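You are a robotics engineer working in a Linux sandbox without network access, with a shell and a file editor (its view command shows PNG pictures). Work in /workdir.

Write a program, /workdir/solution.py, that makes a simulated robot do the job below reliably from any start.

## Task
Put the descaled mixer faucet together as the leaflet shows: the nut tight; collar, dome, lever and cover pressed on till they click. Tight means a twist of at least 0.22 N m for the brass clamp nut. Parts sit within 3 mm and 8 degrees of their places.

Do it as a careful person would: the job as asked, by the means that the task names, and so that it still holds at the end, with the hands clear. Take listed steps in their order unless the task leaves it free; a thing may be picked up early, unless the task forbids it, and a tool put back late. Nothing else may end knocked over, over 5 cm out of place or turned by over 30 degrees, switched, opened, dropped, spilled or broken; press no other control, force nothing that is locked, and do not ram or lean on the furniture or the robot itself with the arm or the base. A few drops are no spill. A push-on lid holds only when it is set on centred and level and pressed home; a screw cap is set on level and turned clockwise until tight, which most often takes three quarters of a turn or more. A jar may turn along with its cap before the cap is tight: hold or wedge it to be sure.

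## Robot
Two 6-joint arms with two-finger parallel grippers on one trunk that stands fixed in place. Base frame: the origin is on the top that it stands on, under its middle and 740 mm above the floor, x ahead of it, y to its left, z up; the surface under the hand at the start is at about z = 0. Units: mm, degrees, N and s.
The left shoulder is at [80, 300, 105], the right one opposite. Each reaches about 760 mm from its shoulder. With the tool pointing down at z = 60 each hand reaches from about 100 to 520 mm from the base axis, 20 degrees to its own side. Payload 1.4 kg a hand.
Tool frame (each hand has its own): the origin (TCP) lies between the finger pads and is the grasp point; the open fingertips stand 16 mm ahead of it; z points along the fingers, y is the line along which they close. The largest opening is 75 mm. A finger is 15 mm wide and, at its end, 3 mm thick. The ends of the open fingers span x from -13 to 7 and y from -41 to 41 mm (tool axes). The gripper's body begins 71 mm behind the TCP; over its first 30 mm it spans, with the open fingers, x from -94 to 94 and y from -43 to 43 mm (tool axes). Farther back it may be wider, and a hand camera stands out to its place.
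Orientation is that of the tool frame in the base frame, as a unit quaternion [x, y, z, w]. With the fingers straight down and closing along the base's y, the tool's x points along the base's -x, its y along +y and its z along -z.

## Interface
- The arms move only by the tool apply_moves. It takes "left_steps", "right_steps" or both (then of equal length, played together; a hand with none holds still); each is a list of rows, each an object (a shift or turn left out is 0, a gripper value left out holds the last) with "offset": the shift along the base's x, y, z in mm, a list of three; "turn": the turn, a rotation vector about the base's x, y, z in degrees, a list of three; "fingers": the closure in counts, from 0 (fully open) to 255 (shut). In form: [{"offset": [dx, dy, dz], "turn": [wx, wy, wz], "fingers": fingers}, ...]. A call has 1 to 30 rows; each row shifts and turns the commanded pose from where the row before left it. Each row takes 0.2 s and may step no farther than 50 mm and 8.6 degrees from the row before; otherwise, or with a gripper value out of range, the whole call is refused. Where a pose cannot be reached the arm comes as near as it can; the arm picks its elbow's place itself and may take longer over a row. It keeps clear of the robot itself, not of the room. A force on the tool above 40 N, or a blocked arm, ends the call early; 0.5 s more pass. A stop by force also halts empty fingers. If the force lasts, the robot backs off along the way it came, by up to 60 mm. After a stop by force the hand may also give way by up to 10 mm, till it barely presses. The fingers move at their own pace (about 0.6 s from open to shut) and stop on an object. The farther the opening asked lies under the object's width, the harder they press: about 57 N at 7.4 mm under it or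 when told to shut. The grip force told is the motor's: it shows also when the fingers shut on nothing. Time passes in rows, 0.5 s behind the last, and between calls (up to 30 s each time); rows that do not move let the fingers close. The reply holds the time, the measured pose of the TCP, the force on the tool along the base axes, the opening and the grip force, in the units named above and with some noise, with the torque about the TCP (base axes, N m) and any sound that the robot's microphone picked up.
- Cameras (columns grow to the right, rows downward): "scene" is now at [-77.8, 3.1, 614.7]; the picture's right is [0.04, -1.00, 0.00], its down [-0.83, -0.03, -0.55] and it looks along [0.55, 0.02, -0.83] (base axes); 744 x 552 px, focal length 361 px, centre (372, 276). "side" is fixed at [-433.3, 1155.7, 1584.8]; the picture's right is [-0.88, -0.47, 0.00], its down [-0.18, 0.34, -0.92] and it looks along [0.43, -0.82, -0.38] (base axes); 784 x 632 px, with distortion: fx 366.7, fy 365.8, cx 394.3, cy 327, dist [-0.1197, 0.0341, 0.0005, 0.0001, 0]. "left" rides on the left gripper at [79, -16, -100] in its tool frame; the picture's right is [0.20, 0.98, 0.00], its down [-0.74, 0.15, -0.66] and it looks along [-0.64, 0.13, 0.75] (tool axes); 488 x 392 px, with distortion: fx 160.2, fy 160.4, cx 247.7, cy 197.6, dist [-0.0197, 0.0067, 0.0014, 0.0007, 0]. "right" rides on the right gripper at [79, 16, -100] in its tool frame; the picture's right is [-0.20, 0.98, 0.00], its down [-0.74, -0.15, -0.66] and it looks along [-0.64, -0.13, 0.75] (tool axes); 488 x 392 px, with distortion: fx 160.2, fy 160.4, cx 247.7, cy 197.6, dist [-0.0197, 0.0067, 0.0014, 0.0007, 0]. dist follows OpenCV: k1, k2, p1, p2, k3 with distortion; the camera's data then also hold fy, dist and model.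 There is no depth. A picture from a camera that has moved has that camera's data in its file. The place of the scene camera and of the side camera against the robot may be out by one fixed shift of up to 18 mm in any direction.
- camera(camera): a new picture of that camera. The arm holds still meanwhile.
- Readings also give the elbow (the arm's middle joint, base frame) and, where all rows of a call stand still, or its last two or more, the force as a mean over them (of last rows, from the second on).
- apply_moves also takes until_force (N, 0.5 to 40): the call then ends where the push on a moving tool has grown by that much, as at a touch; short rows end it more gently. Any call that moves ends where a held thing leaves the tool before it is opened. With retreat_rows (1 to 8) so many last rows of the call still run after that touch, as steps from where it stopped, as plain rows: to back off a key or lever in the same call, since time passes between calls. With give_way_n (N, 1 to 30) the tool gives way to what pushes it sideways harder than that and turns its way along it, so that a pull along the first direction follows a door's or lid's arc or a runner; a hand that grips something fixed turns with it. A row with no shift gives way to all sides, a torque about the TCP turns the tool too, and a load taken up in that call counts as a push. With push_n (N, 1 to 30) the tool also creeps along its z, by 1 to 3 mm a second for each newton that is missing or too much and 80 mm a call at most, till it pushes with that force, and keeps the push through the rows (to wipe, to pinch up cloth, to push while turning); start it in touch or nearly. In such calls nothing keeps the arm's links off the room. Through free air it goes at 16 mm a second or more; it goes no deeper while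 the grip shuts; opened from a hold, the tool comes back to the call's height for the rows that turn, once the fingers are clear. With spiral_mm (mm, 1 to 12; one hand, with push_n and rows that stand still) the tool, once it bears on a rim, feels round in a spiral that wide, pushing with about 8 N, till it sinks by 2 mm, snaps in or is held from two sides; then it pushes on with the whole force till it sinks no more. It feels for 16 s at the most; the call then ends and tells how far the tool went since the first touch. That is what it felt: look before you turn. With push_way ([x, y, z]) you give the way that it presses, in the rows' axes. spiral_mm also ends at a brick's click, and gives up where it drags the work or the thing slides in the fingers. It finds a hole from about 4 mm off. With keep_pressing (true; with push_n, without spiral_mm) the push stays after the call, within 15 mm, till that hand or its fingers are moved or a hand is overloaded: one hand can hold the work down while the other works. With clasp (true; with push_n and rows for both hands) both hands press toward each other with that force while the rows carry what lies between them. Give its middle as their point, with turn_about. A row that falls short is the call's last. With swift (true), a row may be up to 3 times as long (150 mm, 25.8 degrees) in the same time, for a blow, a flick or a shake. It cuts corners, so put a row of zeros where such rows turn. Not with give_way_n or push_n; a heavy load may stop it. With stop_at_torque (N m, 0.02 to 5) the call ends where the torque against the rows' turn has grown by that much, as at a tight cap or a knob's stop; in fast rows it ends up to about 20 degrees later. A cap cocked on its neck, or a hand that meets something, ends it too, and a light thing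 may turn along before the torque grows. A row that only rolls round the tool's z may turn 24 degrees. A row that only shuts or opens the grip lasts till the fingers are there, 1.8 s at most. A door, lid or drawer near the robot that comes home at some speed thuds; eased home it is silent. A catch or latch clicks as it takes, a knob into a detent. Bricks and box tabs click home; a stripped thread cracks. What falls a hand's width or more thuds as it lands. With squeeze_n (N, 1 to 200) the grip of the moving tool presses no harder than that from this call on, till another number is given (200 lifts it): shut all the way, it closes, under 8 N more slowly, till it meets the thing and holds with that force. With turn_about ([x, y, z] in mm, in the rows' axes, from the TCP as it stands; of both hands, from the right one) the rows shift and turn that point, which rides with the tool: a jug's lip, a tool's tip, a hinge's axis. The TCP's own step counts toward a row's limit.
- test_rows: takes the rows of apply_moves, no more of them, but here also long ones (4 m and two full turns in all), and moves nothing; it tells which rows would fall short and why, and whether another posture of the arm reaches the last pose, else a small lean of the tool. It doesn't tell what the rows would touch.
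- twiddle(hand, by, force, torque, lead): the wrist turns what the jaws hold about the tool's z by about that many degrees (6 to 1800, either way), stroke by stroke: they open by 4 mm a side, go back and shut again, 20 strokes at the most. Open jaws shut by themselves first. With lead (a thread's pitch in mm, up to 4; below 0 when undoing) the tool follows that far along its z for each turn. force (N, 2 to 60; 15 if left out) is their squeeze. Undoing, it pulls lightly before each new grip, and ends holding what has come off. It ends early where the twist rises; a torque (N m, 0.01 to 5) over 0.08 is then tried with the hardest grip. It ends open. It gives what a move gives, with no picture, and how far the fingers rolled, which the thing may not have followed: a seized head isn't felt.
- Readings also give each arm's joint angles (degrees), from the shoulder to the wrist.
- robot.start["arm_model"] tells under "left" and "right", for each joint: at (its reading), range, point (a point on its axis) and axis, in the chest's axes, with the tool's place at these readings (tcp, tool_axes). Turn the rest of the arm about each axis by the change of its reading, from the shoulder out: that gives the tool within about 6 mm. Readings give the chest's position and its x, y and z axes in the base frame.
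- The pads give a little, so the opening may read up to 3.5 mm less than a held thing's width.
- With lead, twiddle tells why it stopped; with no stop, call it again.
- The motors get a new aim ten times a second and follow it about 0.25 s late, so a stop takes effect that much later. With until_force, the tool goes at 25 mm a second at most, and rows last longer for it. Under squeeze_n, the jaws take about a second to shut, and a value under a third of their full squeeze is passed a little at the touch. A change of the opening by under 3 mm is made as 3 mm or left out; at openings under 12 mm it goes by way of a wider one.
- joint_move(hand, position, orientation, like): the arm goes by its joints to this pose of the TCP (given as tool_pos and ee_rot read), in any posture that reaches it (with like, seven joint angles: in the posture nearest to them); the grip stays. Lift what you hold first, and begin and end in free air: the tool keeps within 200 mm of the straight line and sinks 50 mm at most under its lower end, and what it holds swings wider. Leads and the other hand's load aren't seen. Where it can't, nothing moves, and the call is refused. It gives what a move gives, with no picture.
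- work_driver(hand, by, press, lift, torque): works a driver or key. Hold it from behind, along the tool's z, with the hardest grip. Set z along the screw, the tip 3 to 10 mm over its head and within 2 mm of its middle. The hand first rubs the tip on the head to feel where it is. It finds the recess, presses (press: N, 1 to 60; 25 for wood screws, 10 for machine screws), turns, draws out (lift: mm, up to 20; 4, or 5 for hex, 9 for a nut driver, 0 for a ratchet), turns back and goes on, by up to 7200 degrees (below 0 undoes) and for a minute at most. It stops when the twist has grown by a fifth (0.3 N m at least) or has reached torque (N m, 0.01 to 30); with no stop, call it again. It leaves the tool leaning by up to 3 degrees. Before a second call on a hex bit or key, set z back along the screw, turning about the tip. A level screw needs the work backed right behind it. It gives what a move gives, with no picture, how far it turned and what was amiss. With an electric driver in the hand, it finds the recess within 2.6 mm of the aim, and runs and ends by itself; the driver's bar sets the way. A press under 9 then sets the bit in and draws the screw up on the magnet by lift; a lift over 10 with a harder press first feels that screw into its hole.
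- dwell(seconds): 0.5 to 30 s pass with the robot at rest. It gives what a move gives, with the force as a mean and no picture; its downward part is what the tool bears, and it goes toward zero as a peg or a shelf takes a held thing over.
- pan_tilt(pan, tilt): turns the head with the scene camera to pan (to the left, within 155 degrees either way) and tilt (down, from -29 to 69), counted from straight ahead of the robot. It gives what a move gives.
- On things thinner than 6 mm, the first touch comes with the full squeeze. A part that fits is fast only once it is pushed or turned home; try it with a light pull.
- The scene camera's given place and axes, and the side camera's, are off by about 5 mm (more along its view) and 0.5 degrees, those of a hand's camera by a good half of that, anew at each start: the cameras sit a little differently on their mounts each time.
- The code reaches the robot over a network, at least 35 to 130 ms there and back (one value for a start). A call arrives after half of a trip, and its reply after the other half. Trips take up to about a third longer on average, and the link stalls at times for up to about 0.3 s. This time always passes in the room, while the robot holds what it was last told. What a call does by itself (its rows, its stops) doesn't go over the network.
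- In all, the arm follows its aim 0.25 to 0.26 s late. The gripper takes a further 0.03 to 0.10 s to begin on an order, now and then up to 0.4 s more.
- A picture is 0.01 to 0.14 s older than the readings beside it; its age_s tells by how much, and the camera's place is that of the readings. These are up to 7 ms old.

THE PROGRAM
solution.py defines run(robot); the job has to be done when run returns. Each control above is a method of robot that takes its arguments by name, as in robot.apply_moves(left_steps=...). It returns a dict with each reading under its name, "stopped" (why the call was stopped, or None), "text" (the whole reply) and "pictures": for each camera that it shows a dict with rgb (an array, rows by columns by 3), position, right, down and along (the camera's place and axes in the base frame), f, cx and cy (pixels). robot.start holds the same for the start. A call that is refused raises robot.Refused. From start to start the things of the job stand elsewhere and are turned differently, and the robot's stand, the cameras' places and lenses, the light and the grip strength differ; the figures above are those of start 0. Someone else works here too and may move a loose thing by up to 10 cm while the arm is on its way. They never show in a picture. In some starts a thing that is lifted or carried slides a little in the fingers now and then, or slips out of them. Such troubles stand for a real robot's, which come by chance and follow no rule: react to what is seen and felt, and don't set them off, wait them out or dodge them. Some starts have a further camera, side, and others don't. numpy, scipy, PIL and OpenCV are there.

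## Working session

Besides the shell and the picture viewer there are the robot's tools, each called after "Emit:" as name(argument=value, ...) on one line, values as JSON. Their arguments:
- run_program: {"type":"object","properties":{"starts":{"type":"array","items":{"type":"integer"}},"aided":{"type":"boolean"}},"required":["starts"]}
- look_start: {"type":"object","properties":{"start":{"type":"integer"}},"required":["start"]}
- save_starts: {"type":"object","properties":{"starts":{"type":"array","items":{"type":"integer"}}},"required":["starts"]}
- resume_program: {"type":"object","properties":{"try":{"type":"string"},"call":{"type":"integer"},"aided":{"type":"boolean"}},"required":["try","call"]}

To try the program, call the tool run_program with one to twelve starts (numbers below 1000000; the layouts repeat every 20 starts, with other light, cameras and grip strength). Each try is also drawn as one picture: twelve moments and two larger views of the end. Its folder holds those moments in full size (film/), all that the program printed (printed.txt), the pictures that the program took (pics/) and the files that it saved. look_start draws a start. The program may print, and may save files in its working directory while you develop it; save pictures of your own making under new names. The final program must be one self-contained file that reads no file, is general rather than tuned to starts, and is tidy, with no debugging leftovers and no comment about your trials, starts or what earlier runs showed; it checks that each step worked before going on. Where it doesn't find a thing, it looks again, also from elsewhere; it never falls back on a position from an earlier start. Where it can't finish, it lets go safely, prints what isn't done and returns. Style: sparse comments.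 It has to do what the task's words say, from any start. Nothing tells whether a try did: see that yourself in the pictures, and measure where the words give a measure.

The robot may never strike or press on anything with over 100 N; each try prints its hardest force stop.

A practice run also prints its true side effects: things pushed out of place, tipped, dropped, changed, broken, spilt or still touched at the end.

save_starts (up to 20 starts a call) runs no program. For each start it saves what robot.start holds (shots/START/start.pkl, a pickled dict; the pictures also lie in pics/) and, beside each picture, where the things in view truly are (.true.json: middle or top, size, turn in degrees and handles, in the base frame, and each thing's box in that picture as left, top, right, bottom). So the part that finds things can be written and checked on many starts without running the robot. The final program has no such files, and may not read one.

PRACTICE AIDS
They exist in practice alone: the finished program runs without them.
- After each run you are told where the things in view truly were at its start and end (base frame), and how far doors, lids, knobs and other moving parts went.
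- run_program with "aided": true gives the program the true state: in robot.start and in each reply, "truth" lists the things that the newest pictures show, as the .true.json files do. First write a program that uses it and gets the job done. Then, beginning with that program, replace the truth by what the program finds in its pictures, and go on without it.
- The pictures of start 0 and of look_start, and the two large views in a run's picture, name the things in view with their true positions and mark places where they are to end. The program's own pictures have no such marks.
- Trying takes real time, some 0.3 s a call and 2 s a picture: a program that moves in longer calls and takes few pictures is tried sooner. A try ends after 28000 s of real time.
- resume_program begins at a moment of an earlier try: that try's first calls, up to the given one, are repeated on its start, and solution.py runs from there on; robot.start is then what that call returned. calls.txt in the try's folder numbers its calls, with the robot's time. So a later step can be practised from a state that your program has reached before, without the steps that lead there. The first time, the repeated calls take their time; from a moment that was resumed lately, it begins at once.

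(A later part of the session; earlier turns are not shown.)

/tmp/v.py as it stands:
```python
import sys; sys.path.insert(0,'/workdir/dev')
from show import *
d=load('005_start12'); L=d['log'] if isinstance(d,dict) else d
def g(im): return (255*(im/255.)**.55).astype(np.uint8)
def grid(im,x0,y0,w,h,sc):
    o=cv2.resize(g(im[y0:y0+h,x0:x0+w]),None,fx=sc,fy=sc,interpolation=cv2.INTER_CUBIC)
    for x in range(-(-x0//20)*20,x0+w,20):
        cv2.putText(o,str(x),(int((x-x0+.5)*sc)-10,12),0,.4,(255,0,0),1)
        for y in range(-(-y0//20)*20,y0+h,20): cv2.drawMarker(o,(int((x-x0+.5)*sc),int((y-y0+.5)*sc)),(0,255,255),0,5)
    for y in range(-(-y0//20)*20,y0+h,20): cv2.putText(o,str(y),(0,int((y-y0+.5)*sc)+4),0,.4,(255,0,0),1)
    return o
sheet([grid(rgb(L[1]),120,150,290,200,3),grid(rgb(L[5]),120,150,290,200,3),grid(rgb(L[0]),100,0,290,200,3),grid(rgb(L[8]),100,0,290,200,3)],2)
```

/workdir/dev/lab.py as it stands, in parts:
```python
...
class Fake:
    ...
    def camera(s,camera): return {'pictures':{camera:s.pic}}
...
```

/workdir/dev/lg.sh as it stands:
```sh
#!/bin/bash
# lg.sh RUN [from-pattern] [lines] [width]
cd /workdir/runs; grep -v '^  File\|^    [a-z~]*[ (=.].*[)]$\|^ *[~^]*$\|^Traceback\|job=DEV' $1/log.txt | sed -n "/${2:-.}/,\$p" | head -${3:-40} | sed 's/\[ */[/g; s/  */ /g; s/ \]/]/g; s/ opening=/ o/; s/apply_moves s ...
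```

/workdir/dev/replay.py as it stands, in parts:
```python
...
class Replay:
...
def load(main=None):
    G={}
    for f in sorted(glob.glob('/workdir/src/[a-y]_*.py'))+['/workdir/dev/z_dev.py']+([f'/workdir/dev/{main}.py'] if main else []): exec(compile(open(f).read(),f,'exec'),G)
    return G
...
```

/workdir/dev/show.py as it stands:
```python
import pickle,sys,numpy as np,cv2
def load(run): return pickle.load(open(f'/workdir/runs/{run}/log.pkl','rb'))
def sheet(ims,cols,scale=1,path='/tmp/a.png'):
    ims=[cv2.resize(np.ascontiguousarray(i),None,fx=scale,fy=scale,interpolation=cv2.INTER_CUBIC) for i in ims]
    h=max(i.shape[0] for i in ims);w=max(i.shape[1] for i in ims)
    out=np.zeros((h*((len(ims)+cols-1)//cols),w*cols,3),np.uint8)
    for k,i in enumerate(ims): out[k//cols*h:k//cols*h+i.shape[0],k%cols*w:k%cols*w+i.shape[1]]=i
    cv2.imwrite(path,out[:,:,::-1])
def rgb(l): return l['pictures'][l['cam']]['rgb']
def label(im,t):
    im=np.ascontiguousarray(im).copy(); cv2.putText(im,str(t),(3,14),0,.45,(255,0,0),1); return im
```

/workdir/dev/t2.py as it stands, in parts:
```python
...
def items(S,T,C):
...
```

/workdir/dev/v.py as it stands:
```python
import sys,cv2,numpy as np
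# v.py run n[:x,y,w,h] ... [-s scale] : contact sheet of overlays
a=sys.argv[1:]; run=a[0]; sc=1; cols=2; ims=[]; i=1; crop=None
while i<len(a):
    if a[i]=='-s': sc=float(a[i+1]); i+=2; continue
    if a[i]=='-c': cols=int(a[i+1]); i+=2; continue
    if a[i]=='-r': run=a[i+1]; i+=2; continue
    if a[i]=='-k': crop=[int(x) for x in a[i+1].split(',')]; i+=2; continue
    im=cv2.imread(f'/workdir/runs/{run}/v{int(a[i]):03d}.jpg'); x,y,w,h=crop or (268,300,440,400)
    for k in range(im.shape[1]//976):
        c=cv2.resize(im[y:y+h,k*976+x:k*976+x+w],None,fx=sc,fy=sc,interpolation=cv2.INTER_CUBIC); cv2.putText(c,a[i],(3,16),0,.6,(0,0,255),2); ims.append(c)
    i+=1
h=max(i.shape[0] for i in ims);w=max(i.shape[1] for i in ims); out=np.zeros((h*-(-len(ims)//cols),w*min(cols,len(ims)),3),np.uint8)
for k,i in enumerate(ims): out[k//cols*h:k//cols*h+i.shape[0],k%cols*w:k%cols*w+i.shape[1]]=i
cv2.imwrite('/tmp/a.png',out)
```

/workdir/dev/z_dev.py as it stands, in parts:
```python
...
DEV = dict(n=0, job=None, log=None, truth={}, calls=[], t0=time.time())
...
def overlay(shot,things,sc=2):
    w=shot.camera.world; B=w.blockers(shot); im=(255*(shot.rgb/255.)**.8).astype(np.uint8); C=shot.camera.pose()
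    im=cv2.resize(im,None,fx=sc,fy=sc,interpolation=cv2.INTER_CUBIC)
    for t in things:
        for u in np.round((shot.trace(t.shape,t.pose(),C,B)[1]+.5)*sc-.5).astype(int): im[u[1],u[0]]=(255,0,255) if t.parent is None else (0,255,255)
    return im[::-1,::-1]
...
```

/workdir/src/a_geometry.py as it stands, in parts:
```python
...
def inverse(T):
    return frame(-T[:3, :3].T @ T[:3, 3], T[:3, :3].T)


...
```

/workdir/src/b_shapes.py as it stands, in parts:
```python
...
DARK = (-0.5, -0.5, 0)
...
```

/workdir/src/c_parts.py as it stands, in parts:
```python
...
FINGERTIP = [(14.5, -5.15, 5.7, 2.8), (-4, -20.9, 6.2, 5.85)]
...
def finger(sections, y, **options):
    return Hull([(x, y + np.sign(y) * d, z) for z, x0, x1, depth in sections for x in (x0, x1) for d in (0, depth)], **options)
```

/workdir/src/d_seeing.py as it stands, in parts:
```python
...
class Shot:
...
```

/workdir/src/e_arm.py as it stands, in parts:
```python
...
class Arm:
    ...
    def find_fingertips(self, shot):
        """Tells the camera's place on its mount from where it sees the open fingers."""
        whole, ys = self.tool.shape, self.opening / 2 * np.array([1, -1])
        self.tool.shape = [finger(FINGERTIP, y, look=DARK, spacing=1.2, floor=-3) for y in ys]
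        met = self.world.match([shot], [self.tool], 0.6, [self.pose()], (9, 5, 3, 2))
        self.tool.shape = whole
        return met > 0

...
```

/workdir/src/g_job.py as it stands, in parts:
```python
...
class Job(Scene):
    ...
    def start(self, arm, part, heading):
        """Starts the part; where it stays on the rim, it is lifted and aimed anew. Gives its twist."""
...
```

```bash
cd /workdir; dev/lg.sh 026_start3 "plan leve" 22 120 | grep -v "appr\|grip\|CHECK"; dev/lg.sh 026_start7 "plan leve" 15 120| grep -v "appr\|grip\|CHECK"; dev/lg.sh 026_start109 "plan leve" 12 120| grep -v "appr\|grip\|CHECK"
```

```text
[537] plan leve at [289.2 112. 3.9] t0.0 y-178.7 arm=left heading=-49.3 lean=38.0 post=-54.2
[553] lifted leve at [288.3 114.3 70.6] t1.8 y180.0 p[1 0 0][0 -1 0] T[286 110 68] t2 y159 | leve.41 #90 o36.7
[557] align leve on [3.5 -0.9 211.4] t0.9 y-2.9 p[2 0 -1][0 0 0] T[4 -3 211] t1 y-20 b.56 dome.49 leve.41 b.00 #91
[563] align leve on [-2.5 -4. 209.7] t0.1 y-0.8 p[2 0 -1][0 0 0] T[3 -2 208] t1 y-17 b.55 dome.51 leve.42 b.52 dome.52 #
[574] depth leve on [4.2 4. 200.7] t0.8 y-0.6 p[2 0 -2][1 0 0] T[5 3 198] t2 y-16 b.52 dome.51 leve.00 #93 o36.7
[576] depth leve on [2. 2.5 200.5] t1.2 y-0.4 p[2 0 -2][1 0 0] T[5 2 197] t2 y-16 b.00 leve.00 #94 o36.7
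[578] depth leve on [1.8 2.7 200.6] t1.7 y-0.4 p[2 0 -2][1 0 0] T[5 2 196] t3 y-16 b.00 leve.00 #95 o36.7
[578] BLOCKED leve on [1.8 2.7 200.6] t1.7 y-0.4
[581] align leve on [2.4 1.7 216.2] t1.8 y-0.9 p[3 0 -2][1 0 0] T[5 2 212] t3 y-16 b.00 leve.42 b.53 dome.54 #96
[587] align leve on [1.4 2.1 210.6] t0.3 y-0.2 p[3 0 -2][1 -1 0] T[2 1 208] t2 y-16 b.52 dome.47 leve.42 b.50 dome.53 #9
[598] depth leve on [0.3 1.3 198.7] t0.4 y-0.1 p[3 0 -2][1 -1 0] T[1 0 196] t2 y-15 b.51 dome.52 leve.00 #98 o36.7
[600] depth leve on [0.1 1.3 198.4] t0.9 y-0.1 p[3 0 -2][1 -1 0] T[1 0 195] t2 y-15 b.56 dome.53 leve.00 #99 o36.7
[602] depth leve on [-0. 1.5 198.] t1.7 y-0.1 p[3 0 -2][1 -1 0] T[1 0 194] t3 y-15 b.53 dome.52 leve.00 #100 o36.7
[602] BLOCKED leve on [-0. 1.5 198.] t1.7 y-0.1
[605] align leve on [-1.2 -0.2 211.7] t1.6 y-0.3 p[3 0 -2][1 -1 0] T[0 -1 208] t3 y-15 b.00 leve.40 b.52 dome.52 #101
[609] align leve on [-1.4 -0.1 210.1] t0.1 y0.0 p[3 0 -2][1 -1 0] T[-1 -1 208] t2 y-15 b.54 dome.48 leve.39 b.53 dome.54
[617] depth leve on [-0.7 0.8 199.8] t0.7 y0.0 p[3 0 -3][1 -1 0] T[0 0 196] t2 y-15 b.53 dome.52 leve.31 #103 o36.7
[619] depth leve on [-0.4 1. 199.7] t1.3 y-0.1 p[3 0 -3][1 -1 0] T[0 0 195] t2 y-15 b.54 dome.55 leve.31 #104 o36.7
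[505] plan leve at [295.1 201.6 3.9] t0.0 y177.2 arm=left heading=-42.7 lean=26.0 post=-55.5
[521] lifted leve at [293.2 202.7 63.6] t0.4 y173.1 p[2 0 0][0 -1 0] T[288 211 64] t0 y175 | leve.62 #82 o36.6
[525] align leve on [-1. 3. 211.9] t3.8 y-0.6 p[1 0 1][1 -5 0] T[3 -1 209] t2 y-1 b.59 dome.55 leve.56 b.59 dome.58 #83
[531] align leve on [-8.9 7.3 211.1] t2.4 y0.2 p[2 0 0][1 -5 0] T[-6 6 210] t1 y0 b.59 dome.58 leve.56 b.62 dome.57 #84
[539] depth leve on [4.6 -5.2 199.9] t0.9 y-0.1 p[2 0 0][1 -5 0] T[7 -6 200] t2 y0 b.56 dome.52 leve.64 #85 o36.6
[541] depth leve on [4.6 -5.4 199.6] t0.6 y-0.0 p[2 0 0][1 -5 0] T[8 -5 200] t2 y0 b.55 dome.51 leve.64 #86 o36.6
[543] depth leve on [4.8 -5.2 199.3] t0.4 y-0.0 p[2 0 0][1 -5 0] T[8 -5 200] t1 y0 b.56 dome.52 leve.64 #87 o36.6
[543] BLOCKED leve on [4.8 -5.2 199.3] t0.4 y-0.0
[546] align leve on [-0.2 0.7 216.1] t2.2 y0.1 p[2 0 0][1 -5 0] T[3 0 215] t1 y0 b.58 dome.54 leve.58 b.62 dome.57 #88
[552] align leve on [-8.3 8.6 212.1] t2.5 y-0.1 p[2 0 0][1 -5 0] T[-5 7 211] t1 y0 b.59 dome.57 leve.58 b.63 dome.57 #89
[562] depth leve on [5.8 -5.2 200.1] t0.9 y-0.3 p[2 0 0][1 -5 0] T[8 -5 200] t2 y0 b.54 dome.52 leve.65 #90 o36.6
[317] plan leve at [344.3 255.8 4.] t0.0 y179.7 arm=left heading=-18.8 lean=26.0 post=-42.7
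[332] lifted leve at [340.7 257.5 61.1] t0.3 y-178.5 p[0 0 1][0 -1 0] T[338 256 61] t1 y-180 | leve.61 #80 o36.8
[336] align leve on [-1.5 -2. 216.2] t4.4 y-1.4 p[0 0 0][1 -5 1] T[-1 -4 213] t2 y-2 b.00 leve.64 b.71 cart.39 #81
[342] align leve on [-14.9 5. 212.6] t2.8 y-0.1 p[0 0 0][1 -5 1] T[-14 4 211] t1 y0 b.51 cart.60 leve.65 b.73 cart.40 #8
[353] depth leve on [8.7 -2.8 201.2] t1.2 y-0.1 p[0 0 0][1 -5 1] T[8 -4 199] t3 y0 b.54 cart.63 leve.58 #83 o36.8
[355] depth leve on [8.8 -2.9 201.] t0.8 y-0.1 p[0 0 0][1 -5 1] T[9 -4 200] t3 y0 b.56 cart.64 leve.59 #84 o36.8
[357] depth leve on [8.1 -2.9 200.5] t0.2 y-0.0 p[0 0 0][1 -5 1] T[9 -4 200] t2 y0 b.58 cart.63 leve.58 #85 o36.8
[357] BLOCKED leve on [8.1 -2.9 200.5] t0.2 y-0.0
```

```bash
cd /workdir && dev/lg.sh 026_start4 "plan spou" 14 170 | grep -v "grip\|CHECK"; dev/lg.sh 026_start5 "plan spou" 15 150| grep -v "grip\|CHECK"; dev/lg.sh 026_start0 "plan nut" 12 150| grep -v "grip\|CHECK"
```

```text
[110] plan spou at [452.2 286.8 3.9] t0.0 y178.1 arm=left heading=-11.9 lean=26.0 post=-58.7
[116] approach spou at [451.8 286.5 4.1] t0.0 y177.9 T[440 295 4] t0 y-180 | oran.67 spou.63 #21
[119] approach spou at [451.6 286. 4.1] t0.1 y178.0 T[440 295 4] t0 y-180 | oran.63 spou.53 #22
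[124] lifted spou at [450.2 284.7 53.3] t1.5 y178.0 p[0 0 0][0 0 0] T[436 295 4] t10 y-180 | spou.00 #23 o53.3
[128] align spou on [-20.1 -23.4 185.6] t4.7 y-53.0 p[0 0 0][0 0 0] T[-34 4 37] t59 y-62 b.61 spou.00 b.72 BR.48 #24
[134] align spou on [-9.5 23.9 181.1] t6.1 y-55.5 p[0 0 0][0 0 0] T[-10 23 103] t22 y-66 b.00 spou.00 b.66 BR.48 #25
[145] depth spou on [-12. 22.2 175.4] t7.9 y-55.3 p[0 0 0][0 0 0] T[-9 22 121] t15 y-65 b.00 spou.00 #26 o52.5
[145] BLOCKED spou on [-12. 22.2 175.4] t7.9 y-55.3
[148] align spou on [-11.9 23.3 176.6] t6.5 y-55.3 p[0 0 0][0 0 0] T[-9 23 126] t13 y-65 b.00 spou.00 b.69 BR.61 #27
 left OOR: row 3 (row 3: joint 4 at its end (1 is at the shoulder); short by 6.0 mm and 2.0 degrees)
[154] align spou on [-12.5 19.4 173.2] t5.7 y-55.1 p[0 0 0][0 0 0] T[-10 22 126] t13 y-65 b.00 spou.00 b.70 BR.65 #28
 left OOR: row 1 (row 1: joint 4 at its end (1 is at the shoulder); short by 5.0 mm and 2.0 degrees)
[118] plan spou at [362.3 383.1 4.] t0.0 y177.9 arm=left heading=25.4 lean=26.0 post=-42.5
[124] approach spou at [360.9 381.9 4.1] t0.0 y178.3 T[342 393 4] t0 y-180 | oran.67 spou.58 #24
[127] approach spou at [361.2 381.6 4.2] t0.0 y178.0 T[342 393 4] t0 y-180 | oran.69 spou.55 #25
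[133] lifted spou at [355.5 379.7 53.4] t2.7 y178.8 p[1 0 0][0 1 0] T[338 387 53] t2 y178 | spou.37 #26 o53.0
[137] align spou on [3.2 3.1 171.6] t0.8 y-54.1 p[1 0 1][0 1 0] T[7 9 174] t1 y-57 b.54 spou.38 b.62 BR.43 #27
[143] align spou on [0.3 0.2 168.1] t0.5 y-54.8 p[2 0 1][0 1 0] T[5 5 168] t1 y-58 b.59 BR.74 spou.39 b.66 BR.68 #28
[152] depth spou on [0.9 1.1 156.9] t1.7 y-55.1 p[2 0 2][0 1 0] T[6 6 150] t4 y-58 b.61 BR.73 spou.34 #29 o53.0
[152] BLOCKED spou on [0.9 1.1 156.9] t1.7 y-55.1
[155] align spou on [-0.4 1.6 172.] t1.7 y-55.1 p[2 0 2][0 1 0] T[6 6 164] t4 y-58 b.61 BR.73 spou.37 b.68 BR.64 #30
[161] align spou on [0.1 1.4 168.4] t0.2 y-55.1 p[2 0 2][0 1 0] T[5 6 165] t2 y-58 b.62 BR.76 spou.37 b.67 BR.67 #31
[167] depth spou on [-6.1 5. 157.8] t3.0 y-55.2 p[3 0 2][0 2 0] T[-1 9 146] t6 y-58 b.64 BR.76 spou.37 #32 o53.0
[167] BLOCKED spou on [-6.1 5. 157.8] t3.0 y-55.2
[170] align spou on [-6.7 5.2 172.4] t3.0 y-55.2 p[2 0 2][0 2 0] T[0 9 160] t6 y-58 b.62 BR.74 spou.37 b.67 BR.67 #33
[457] plan nut at [255.1 -344.6 4.1] t0.1 y180.0 arm=right heading=-22.8 lean=26.0 post=48.4
[463] approach nut at [255.4 -344.7 4.] t0.0 y180.0 T[267 -343 4] t0 y178 | yell.64 nut.73 #81
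[468] approach nut at [255.4 -344.5 4.1] t0.0 y180.0 T[267 -343 4] t0 y178 | yell.53 nut.77 #82
[476] lifted nut at [256.6 -344.7 59.3] t0.2 y-179.9 p[-1 0 0][0 0 0] T[268 -343 58] t0 y178 | nut.90 #83 o48.0
[480] align nut on [7.5 -2.8 203.] t1.5 y96.6 p[0 0 -1][0 0 0] T[8 -3 202] t2 y93 b.56 cart.67 nut.85 b.73 cart.64 #84
[486] align nut on [2.2 -12.2 181.8] t3.8 y97.8 p[0 0 0][0 0 0] T[5 -12 183] t3 y95 b.00 nut.64 b.70 cart.67 #85
[497] depth nut on [-2.1 -5.8 171.2] t6.5 y96.9 p[0 0 -6][2 10 -1] T[-2 -9 163] t33 y95 b.00 nut.46 #86 o47.7
[499] depth nut on [-4.9 -13.3 180.6] t8.5 y97.5 p[0 0 -6][2 8 -1] T[-4 -12 169] t21 y98 b.66 cart.68 nut.50 #87 o47.7
[499] BLOCKED nut on [-4.9 -13.3 180.6] t8.5 y97.5
[502] align nut on [-4.5 -11.3 180.5] t5.1 y97.4 p[1 0 -6][2 8 -1] T[-4 -12 167] t25 y97 b.62 cart.69 nut.55 b.69 cart.66 #88
```

```bash
cd /workdir/dev && python v.py 026_start4 -c 3 -s 0.52 -k 0,0,976,784 22 23 -r 026_start3 88 89 90 -r 026_start5 26; ./lg.sh 026_start3 "plan leve" 5 150
```

```text
[537] plan leve at [289.2 112. 3.9] t0.0 y-178.7 arm=left heading=-49.3 lean=38.0 post=-54.2
[543] approach leve at [289.6 112.4 3.9] t0.0 y-176.2 T[291 105 4] t0 y-180 | oran.68 leve.43 #88
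[546] approach leve at [289.4 112.1 3.8] t0.1 y-176.6 T[291 105 4] t0 y-180 | oran.63 leve.35 #89
[551] gripped leve at [289.4 112.1 3.8] t0.1 y-176.6 o36.7
[553] lifted leve at [288.3 114.3 70.6] t1.8 y180.0 p[1 0 0][0 -1 0] T[286 110 68] t2 y159 | leve.41 #90 o36.7
```

View /tmp/a.png

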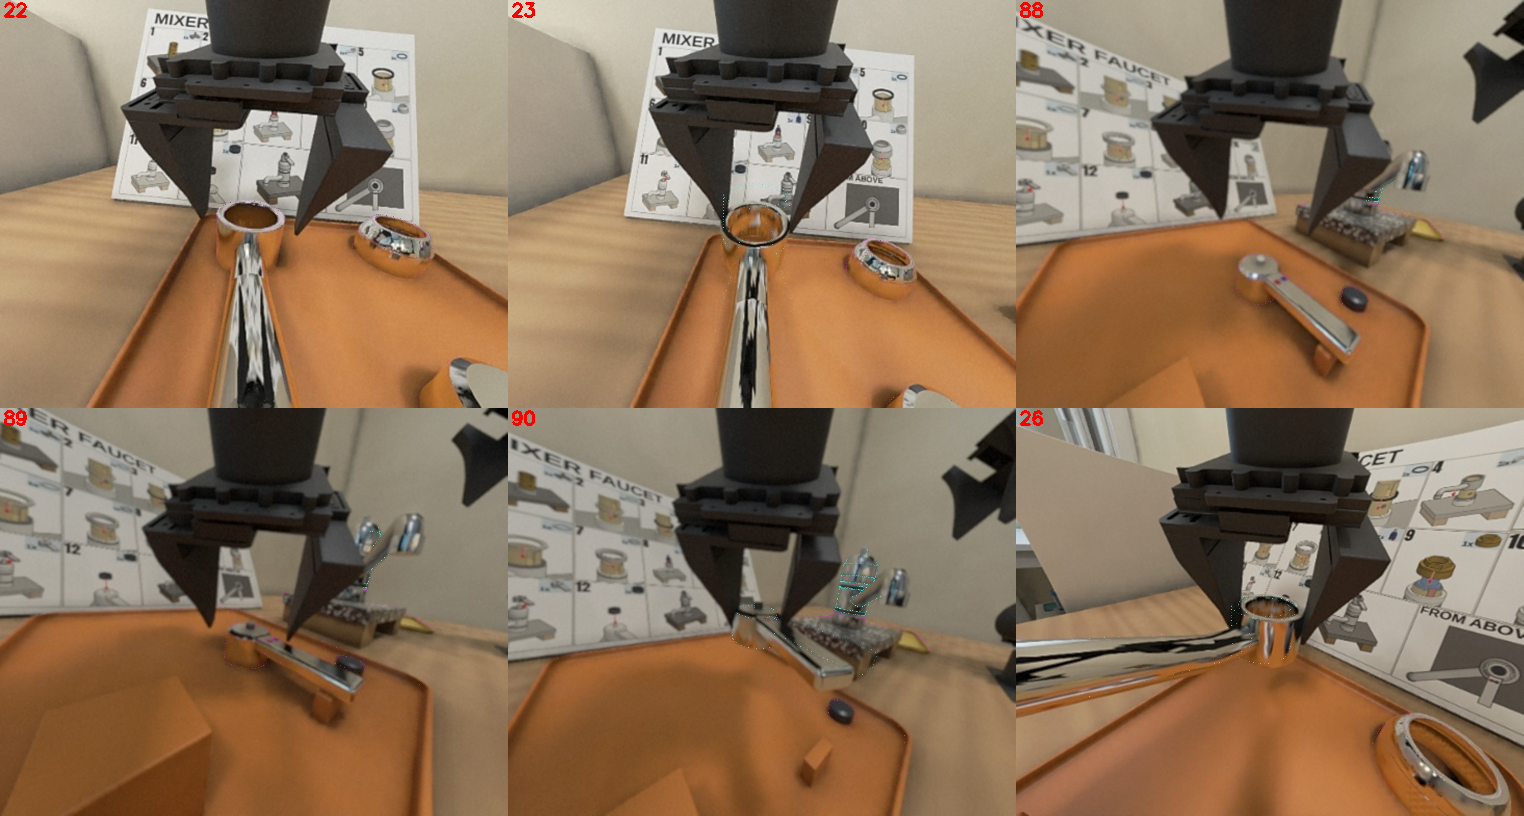

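```bash
cd /workdir/dev && python v.py 026_start5 -c 3 -s 1.2 -k 268,330,440,330 28 29 30 32;  grep -h TRIAL ../runs/026_start10[89]/log.txt | sed 's/  */ /g; s/\[ /[/g; s/cove on//; s/ y[-0-9.]* / /' | cut -c1-90
```

```text
[297] TRIAL  [3.6 -5.5 212.9] t9.0 entry=plain aside=[0 0] ok=False heard=1
[311] TRIAL  [2.4 -5.8 213.3] t10.1 entry=catch aside=[0 0] ok=False heard=1
[323] TRIAL  [2.6 -6.7 213.8] t9.3 entry=plain aside=[1.5 0. ] ok=False heard=1
[335] TRIAL  [-1.2 0.7 211. ] t0.7 entry=catch aside=[1.5 0. ] ok=True heard=1
[353] TRIAL  [2.5 -7. 213.3] t4.0 entry=plain aside=[-1.5 0. ] ok=False heard=1
[370] TRIAL  [2.7 -5.2 215.8] t1.9 entry=catch aside=[-1.5 0. ] ok=False heard=1
[380] TRIAL  [2.3 -5.7 213.3] t9.3 entry=plain aside=[0. 1.2] ok=False heard=1
[394] TRIAL  [1.7 -3.8 215. ] t3.6 entry=catch aside=[0. 1.2] ok=False heard=1
[412] TRIAL  [-1.3 3.2 213.3] t1.9 entry=plain aside=[0. -1.2] ok=False heard=1
[425] TRIAL  [2.6 -5.9 213.5] t8.7 entry=catch aside=[0. -1.2] ok=False heard=1
[437] TRIAL  [2.3 -6.1 213.6] t8.8 entry=plain aside=[0 0] ok=False heard=1
[454] TRIAL  [1.4 -4.3 214.7] t3.3 entry=catch aside=[0 0] ok=False heard=1
[559] TRIAL  [-1.4 1.1 210.5] t0.9 entry=plain aside=[0 0] ok=True heard=1
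[572] TRIAL  [4.4 -1.4 211.8] t7.1 entry=catch aside=[0 0] ok=True heard=1
[587] TRIAL  [5.9 -1.7 215.5] t1.4 entry=plain aside=[1.5 0. ] ok=False heard=1
[601] TRIAL  [-0.5 0.9 211.5] t0.4 entry=catch aside=[1.5 0. ] ok=True heard=1
[617] TRIAL  [6. -1.7 215.4] t1.4 entry=plain aside=[-1.5 0. ] ok=False heard=1
[634] TRIAL  [5.7 -2.1 215.5] t1.8 entry=catch aside=[-1.5 0. ] ok=False heard=1
[650] TRIAL  [-0.3 1.1 211.9] t1.5 entry=plain aside=[0. 1.2] ok=True heard=1
[664] TRIAL  [-0.5 0.2 211.9] t0.6 entry=catch aside=[0. 1.2] ok=True heard=1
[682] TRIAL  [6. -1.5 213.5] t1.4 entry=plain aside=[0. -1.2] ok=False heard=1
[697] TRIAL  [6.4 -2.1 214.3] t1.3 entry=catch aside=[0. -1.2] ok=False heard=1
[712] TRIAL  [-0.1 1.1 211.7] t0.5 entry=plain aside=[0 0] ok=True heard=1
[728] TRIAL  [5.3 -1. 214.8] t1.5 entry=catch aside=[0 0] ok=False heard=1
```

View /tmp/a.png

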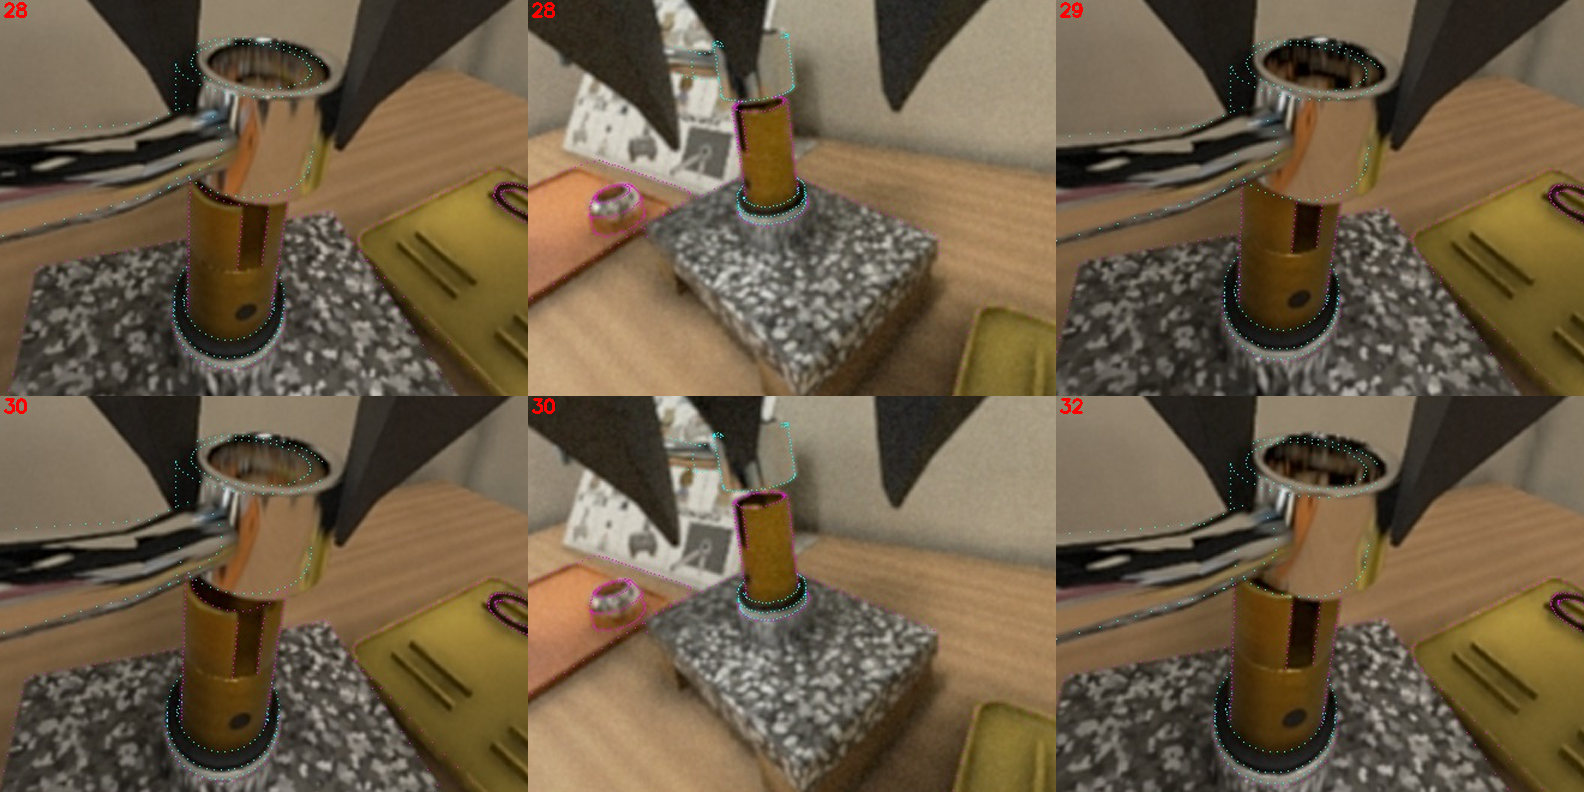

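```bash
cd /workdir/dev && export OMP_NUM_THREADS=1 OPENBLAS_NUM_THREADS=1 && cat > t16.py <<'E'
from replay import *
import glob
G=load(); globals().update(G)
ims=[]
for run in sorted(glob.glob('/workdir/runs/026_*')):
    run=run.split('/')[-1]; R=Replay(run); job=Job(R); s=run
    for arm in job.arms:
        shot=Shot(R.start['pictures'][arm.side],arm.camera); ok=arm.find_fingertips(shot); x=inverse(arm.mount)@arm.camera.T
        s+=f" | {arm.side[0]} {ok} {(arm.camera.T[:3,3]-arm.mount[:3,3]).round(1)}"
        ck=sorted(glob.glob(f'/workdir/runs/{run}/ck_*.pkl'),key=os.path.getmtime)[-1]; st=pickle.load(open(ck,'rb'))
        s+=f" end {(st['things'][job.world.things.index(arm.camera)][1]['T'][:3,3]-arm.mount[:3,3]).round(1)}"
    print(s.replace('  ',' ').replace('[ ','['))
E
python t16.py; ./lg.sh 026_start5 . 9 250; python v.py 026_start109 -c 3 -s 1.1 -k 268,330,440,400 80 81
```

```text
026_start0 | r True [-0.2 -2.7 -1.5] end [-0.2 -2.1 -0.7] | l True [-0.7 1.6 0.6] end [-0.2 2. -0. ]
026_start1 | r True [0.9 0.2 2.1] end [1.5 1.1 2.7] | l True [3.4 -2.3 -0.5] end [3.7 -2.7 -0.6]
026_start108 | r True [2.4 0.5 -0.2] end [3. 1.5 1.4] | l True [1.1 1.3 -2.5] end [1.  0.9 -3.1]
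026_start109 | r True [5. -1.1 -3.6] end [5. -1.1 -2.8] | l True [-1.2 -0.1 2.2] end [-1.3 -0.6 -0.4]
026_start110 | r True [-1.6 1.6 -1.9] end [-2.  1.6 -2.5] | l True [-0.8 1.9 -0.1] end [-0.7 1.9 -0.1]
026_start119 | r True [-2.3 1.  3.9] end [-1.7 1.7 5.2] | l True [0.4 0.2 -3. ] end [0.4 0. -3.6]
026_start2 | r True [-4.5 -0.4 2.9] end [-5.4 0.6 3.2] | l True [-3.6 1.4 3.6] end [-3.  1.4 3.3]
026_start3 | r True [0.  1. -1.1] end [0.1 1.5 -2.2] | l True [2.8 -2.2 -4.6] end [3.5 -2.6 -5.3]
026_start4 | r True [-0.4 1.3 -2.1] end [-0.1 1.6 -1.9] | l True [-1.1 0.1 1.1] end [-0.7 0.  0.6]
026_start5 | r True [-3.5 0.6 1.8] end [-3.4 1.5 1.4] | l True [4.2 -3.8 -10.4] end [1.2 -3.1 -9.4]
026_start6 | r True [0.7 1.2 1.8] end [0.8 1.4 1.1] | l True [-0.3 2.1 -2.4] end [0.2 1.7 -2.6]
026_start7 | r True [-1.  2.2 -1. ] end [-1.8 2.8 -0.8] | l True [2.2 -1.7 -0.7] end [3. -1.9 -1.6]
[6] find b.74(-6,8,0,1) #1 joints=[0.2 0.3 0.1 1.5 0.7 -0.6]
[10] tie b.69(-3,-5,0,0) #2 joints=[-0.8 -0.3 0.6 2.6 1. 0.3]
[14] tie b.72(2,-5,0,-1) #3 joints=[1.1 0.8 0.4 -4.9 0.9 0.1]
[18] find b.64(0,-6,0,-2) yell.65(-11,-3,0,-2) #4 joints=[-1.1 -0.3 0.7 2.5 0.6 1.8]
[22] find b.81(1,-6,0,-2) yell.62(-9,-4,0,-2) WR.91(-6,-7,0) BR.82(-7,-5,0) BR.75(-12,-7,0) WR.91(-11,-4,0) coll.56(-7,-1,0) cart.56(-10,-2,0,-2) nut.73(-11,-1,0) #5 joints=[-1.2 -0.5 1.1 2. 0.5 1.6]
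[26] find b.77(3,-9,0,-2) oran.73(43,-7,0,-2) #6 joints=[1.8 1.3 0. -5.5 1.1 -0.]
[30] find b.80(3,-10,0,-2) oran.60(45,-7,0,-3) spou.59(20,-9,0,-2) dome.50(13,-11,0) leve.68(15,-6,0,-3) #7 joints=[2. 1.3 0. -5.6 1.3 -0.]
[34] find b.73(3,-10,0,-2) oran.65(45,-7,0,-3) cove.95(11,-3,0) #8 joints=[2.1 1.3 0.1 -5.7 1.4 0.1]
CHECKPOINT s call 34 cpu 17
```

View /tmp/a.png

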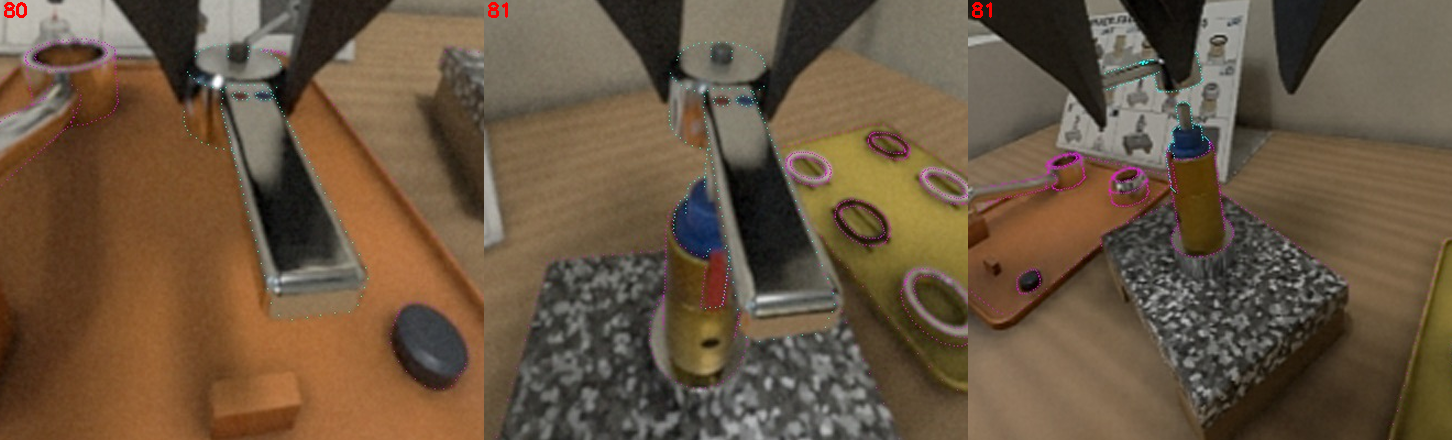

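```bash
cd /workdir/dev && export OMP_NUM_THREADS=1 OPENBLAS_NUM_THREADS=1 && cat > t17.py <<'E'
from replay import *
G=load(); globals().update(G); DEV=G['DEV']
ims=[]
for run in ('026_start5','026_start3'):
    R=Replay(run); job=Job(R); arm=job.arms[1]
    shot=Shot(R.start['pictures'][arm.side],arm.camera)
    for k in range(2):
        if k: arm.find_fingertips(shot)
        whole=arm.tool.shape; arm.tool.shape=[finger(FINGERTIP, y, look=DARK, spacing=1.2, floor=-3) for y in (37.5,-37.5)]
        ims.append(overlay(shot,[arm.tool],4)[660:900,680:1300]); arm.tool.shape=whole
cv2.imwrite('/tmp/a.png',np.vstack([np.hstack(ims[:2]),np.hstack(ims[2:])])[:,:,::-1])
E
python t17.py
```

```text
(no output)
```

View /tmp/a.png

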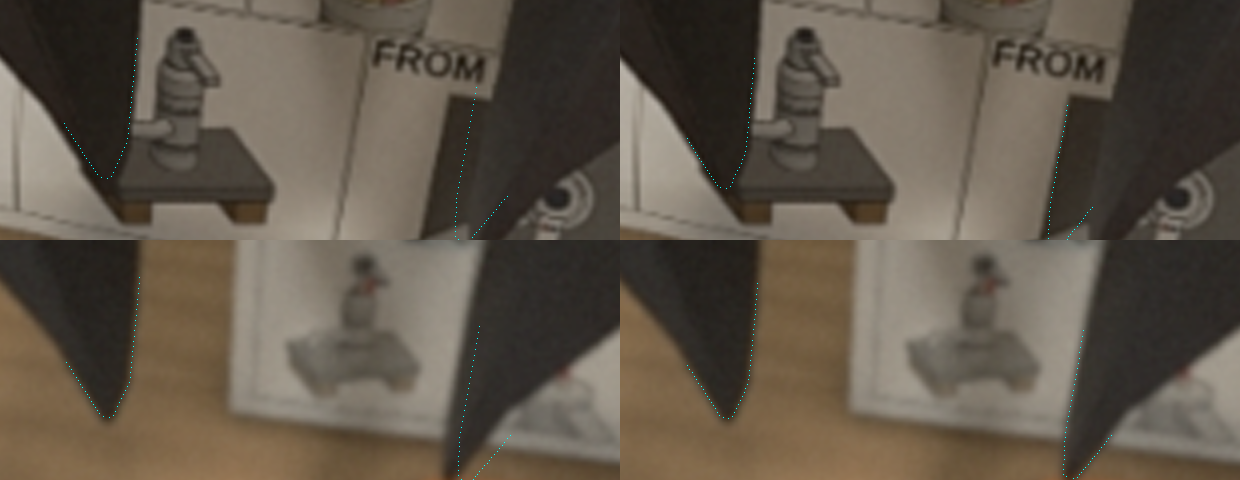

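```bash
cd /workdir/dev && python v.py 026_start5 -c 2 -s 0.75 -k 0,0,976,784 6 -r 026_start3 7; ./lg.sh 026_start3 . 9 250 | tail -4
```

```text
[26] find b.00 yell.59(9,6,0,2) WR.88(8,7,0) BR.94(6,5,0) BR.72(10,7,0) WR.87(12,4,0) coll.77(8,3,0) cart.64(9,3,0,1) nut.80(11,3,0) #6 joints=[1.6 -0.8 0.3 -1.8 0.9 1.4]
[30] find b.00 oran.65(10,13,0,1) #7 joints=[-0.6 0.1 -0.2 1.9 2. -2.7]
[34] find b.64(1,4,0,2) oran.57(10,9,0,1) spou.52(-3,11,0,4) leve.61(-3,8,0,1) cove.92(-3,6,0) #8 joints=[-0.5 -0.2 -0.1 2.5 1.8 -2.2]
[38] find b.70(1,4,0,2) oran.63(10,9,0,1) #9 joints=[-0.5 -0.2 -0. 2.4 1.7 -2.2]
```

View /tmp/a.png

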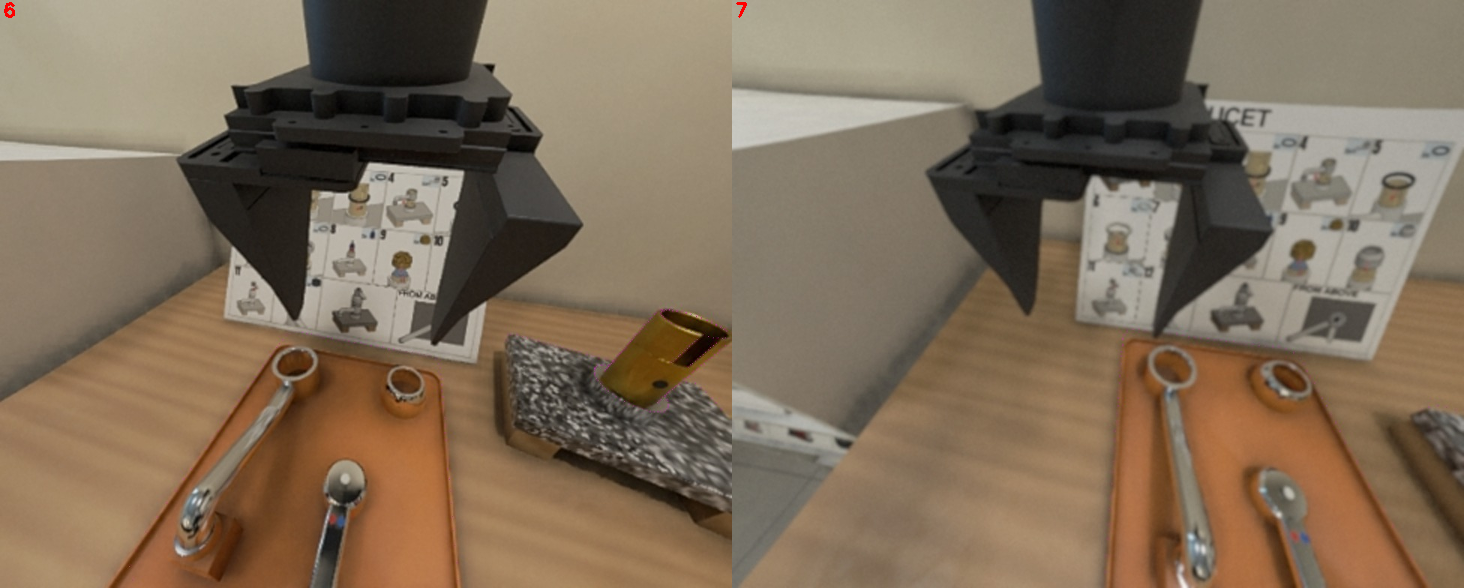

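```bash
cd /workdir && python - <<'E'
import json,glob
f=sorted(glob.glob('shots/0/pics/*scene*.true.json'))[0]; d=json.load(open(f)); L=d if isinstance(d,list) else [v for v in d.values() if isinstance(v,list)][0]
for t in L: print({k:v for k,v in t.items() if k not in('box',)}) if 'tray' in t['name'] or 'leaf' in t['name'] or 'spout' in t['name'] else 0
E
cd dev; for s in 0 1 2 4 6 7 108 109 110 119; do ./lg.sh 026_start$s . 14 250 | grep "find.*oran" | tail -1 | sed 's/joints.*//'; done; python v.py 026_start5 -c 2 -s 1.6 -k 250,420,460,200 6 -r 026_start3 7
```

```text
{'name': 'swivel spout', 'centre': [370.0, 345.0, 39.0], 'size': [53.0, 194.0, 71.0], 'yaw': -90.0, 'tilt': 0, 'foot_top_z': [4.0, 75.0]}
{'name': 'orange tray', 'centre': [363.0, 280.0, 17.0], 'size': [240.0, 270.0, 34.0], 'yaw': -90.0, 'tilt': 0, 'foot_top_z': [0.0, 34.0]}
{'name': 'yellow tray', 'centre': [358.0, -267.0, 6.0], 'size': [240.0, 270.0, 12.0], 'yaw': -92.0, 'tilt': 0, 'foot_top_z': [0.0, 12.0]}
{'name': 'faucet leaflet', 'centre': [623.0, 303.0, 133.0], 'size': [420.0, 193.0, 265.0], 'yaw': -92.0, 'tilt': 0, 'foot_top_z': [0.0, 265.0]}
[30] find b.69(-1,-6,0,-1) oran.73(3,-5,0,-1) spou.59(7,-6,0,0) dome.47(3,-7,0) leve.63(4,-4,0,-2) cove.96(2,-3,0) #7 
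[30] find b.79(11,-2,0,-1) yell.65(8,-3,0,0) oran.72(11,-1,0,0) spou.57(14,-2,0,-1) dome.41(13,-2,0) leve.65(13,-2,0,0) cove.96(12,-1,0) #7 
[34] find b.70(7,3,0,1) oran.63(1,5,0,1) dome.43(5,6,0) #8 
[30] find b.75(2,-8,0,-2) oran.71(7,-7,0,-1) spou.56(12,-8,0,-2) dome.43(8,-9,0) leve.66(8,-7,0,-1) cove.96(6,-6,0) #7 
[34] find b.74(4,4,0,1) oran.68(-2,4,0,1) dome.43(1,6,0) #8 
[30] find b.72(-6,-9,0,-2) oran.72(7,-8,0,-2) spou.54(9,-10,0,-1) dome.43(4,-12,0) leve.66(4,-7,0,-2) cove.96(1,-5,0) #7 
[30] find b.72(6,-2,0,-1) oran.72(10,-2,0,-1) spou.58(13,-1,0,-5) dome.40(14,-6,0) leve.62(10,-1,0,-1) cove.94(9,0,0) #7 
[30] find b.64(1,0,0,0) oran.68(-1,1,0,0) spou.55(1,1,0,1) dome.42(1,1,0) leve.57(1,0,0,0) cove.93(1,0,0) #7 
[30] find b.72(-4,-3,0,0) oran.77(-8,1,0,0) spou.60(-5,1,0,1) dome.39(1,-2,0) leve.66(-6,1,0,0) cove.96(-7,0,0) #7 
[30] find b.75(0,-2,0,-1) oran.69(5,-1,0,-1) spou.61(8,-2,0,-1) dome.53(4,-3,0) leve.73(5,-1,0,0) cove.96(4,0,0) #7 
```

View /tmp/a.png

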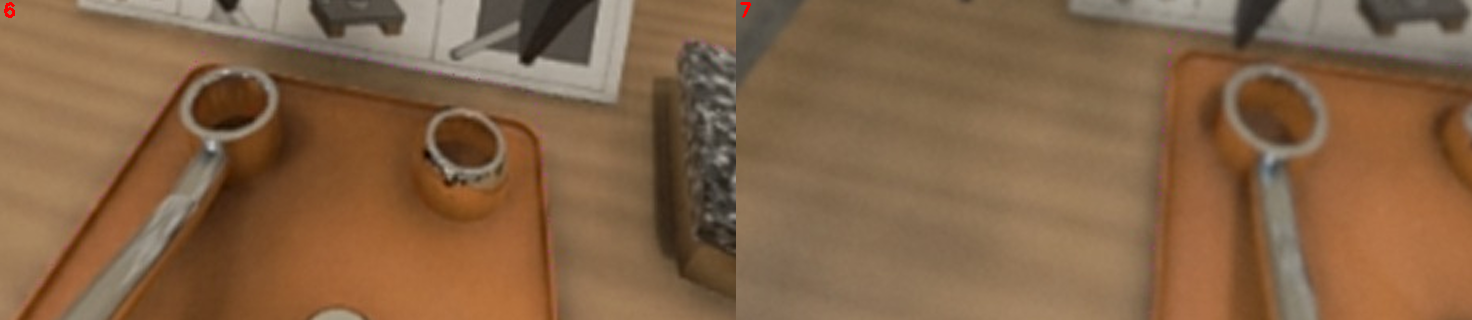

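```bash
cd /workdir; dev/lg.sh 026_start2 "released dome" 60 150 | grep -v "^\[[0-9]*\] \(align\|gripped\)\|CHECK" | head -24; echo; dev/lg.sh 026_start6 "released leve" 9 150; echo;  dev/lg.sh 026_start110 "plan leve" 14 150
```

```text
[887] released dome on [-0.3 0.2 148.5] t0.2 y-36.8 T[0 0 148] t0 y-36 b.59 nut.54 dome.57 b.64 nut.66 #175 heard=1
[888] plan leve at [345.2 210.8 3.9] t0.0 y-178.7 arm=left heading=-47.4 lean=30.0 post=-35.5
[894] approach leve at [343.3 210.4 4.1] t0.0 y-177.2 T[341 205 4] t0 y-180 | oran.72 leve.54 #176
[899] approach leve at [343.6 210.3 3.9] t0.1 y-177.5 T[341 205 4] t0 y-180 | oran.52 leve.48 #177
[904] lifted leve at [341.4 210.7 62.1] t0.5 y177.8 p[1 0 1][0 -1 0] T[336 209 63] t1 y167 | leve.44 #178 o36.5
[925] depth leve on [1.2 -2.3 200.] t0.2 y-0.0 p[4 0 -2][4 -1 7] T[2 -2 200] t1 y-0 b.52 dome.54 leve.57 #181 o36.5
[927] depth leve on [-0.1 -0.3 196.3] t0.5 y-0.2 p[4 0 -2][4 -1 7] T[1 0 197] t1 y-1 b.52 dome.58 leve.57 #182 o36.5
[929] pressed n=5 z=201.4 force=9.6 limit=10.4
[930] pressed n=12 z=199.7 force=16.9 limit=7.3
 heard: snap
[931] pressed n=18 z=195.5 force=18.2 limit=4.7
[933] SETBACK the left hand can't get there
[940] find b.62(8,5,0,1) yell.70(11,4,0,1) oran.77(4,-4,0,1) dome.61(8,5,1) #183 joints=[0.9 0.2 -0.4 -3.2 -0.4 -1.6]
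[944] find b.58(8,4,0,1) yell.69(11,4,0,1) oran.61(4,-4,0,1) dome.62(8,4,0) leve.39(-15,112,-179,-3) #184 joints=[0.9 0.2 -0.5 -3.2 -0.4 -1.6]
[948] SETBACK the lever can't be turned
[951] SETBACK the lever can't be turned
[956] SETBACK the lever can't be turned
[959] SETBACK the lever can't be turned
 raise trouble
 arm, heading = self.pick(part)
<run_path>.Setback: the lever can't be turned
wall 4040 cpu 212

[622] released leve on [0.1 0.2 182.7] t0.3 y0.9 T[0 0 183] t0 y-0 b.54 dome.50 leve.56 b.00 #99 heard=1
CHECKPOINT 9 call 622 cpu 143
[624] plan cove at [228.3 245.4 4.] t0.0 y-180.0 arm=left heading=2.0 lean=26.0 post=-44.7
[626] SETBACK the left hand finds no free way
[631] plan cove at [228.3 245.4 4.] t0.0 y-180.0 arm=left heading=2.0 lean=26.0 post=-44.7
[636] SETBACK the left hand finds no free way
[641] plan cove at [228.3 245.4 4.] t0.0 y-180.0 arm=left heading=2.0 lean=26.0 post=-44.7
[646] SETBACK the left hand finds no free way
[651] plan cove at [228.3 245.4 4.] t0.0 y-180.0 arm=left heading=2.0 lean=26.0 post=-44.7

[123] plan leve at [334.7 255.4 3.9] t0.0 y-179.8 arm=left heading=-49.2 lean=30.0 post=-44.6
[129] approach leve at [390.2 292.6 3.9] t0.1 y-179.7 T[398 292 4] t0 y179 | oran.79 leve.65 #23
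[129] SETBACK the lever is not where it was
[140] approach leve at [389. 292.2 4.] t0.0 y-179.8 T[398 292 4] t0 y179 | oran.74 leve.69 #24
[144] approach leve at [389. 292.3 4.] t0.0 y-179.7 T[395 292 -11] t13 y179 | oran.71 leve.00 #25
[150] gripped leve at [389. 292.3 4.] t0.0 y-179.7 o36.4
 left OOR: row 1 (row 1: the arm can't take that pose from this posture; short by 0.0 mm and 4.0 degrees)
[155] SETBACK the lever can't be turned
[160] SETBACK the lever can't be turned
[163] SETBACK the lever can't be turned
[168] SETBACK the lever can't be turned
 raise trouble
 arm, heading = self.pick(part)
<run_path>.Setback: the lever can't be turned
```

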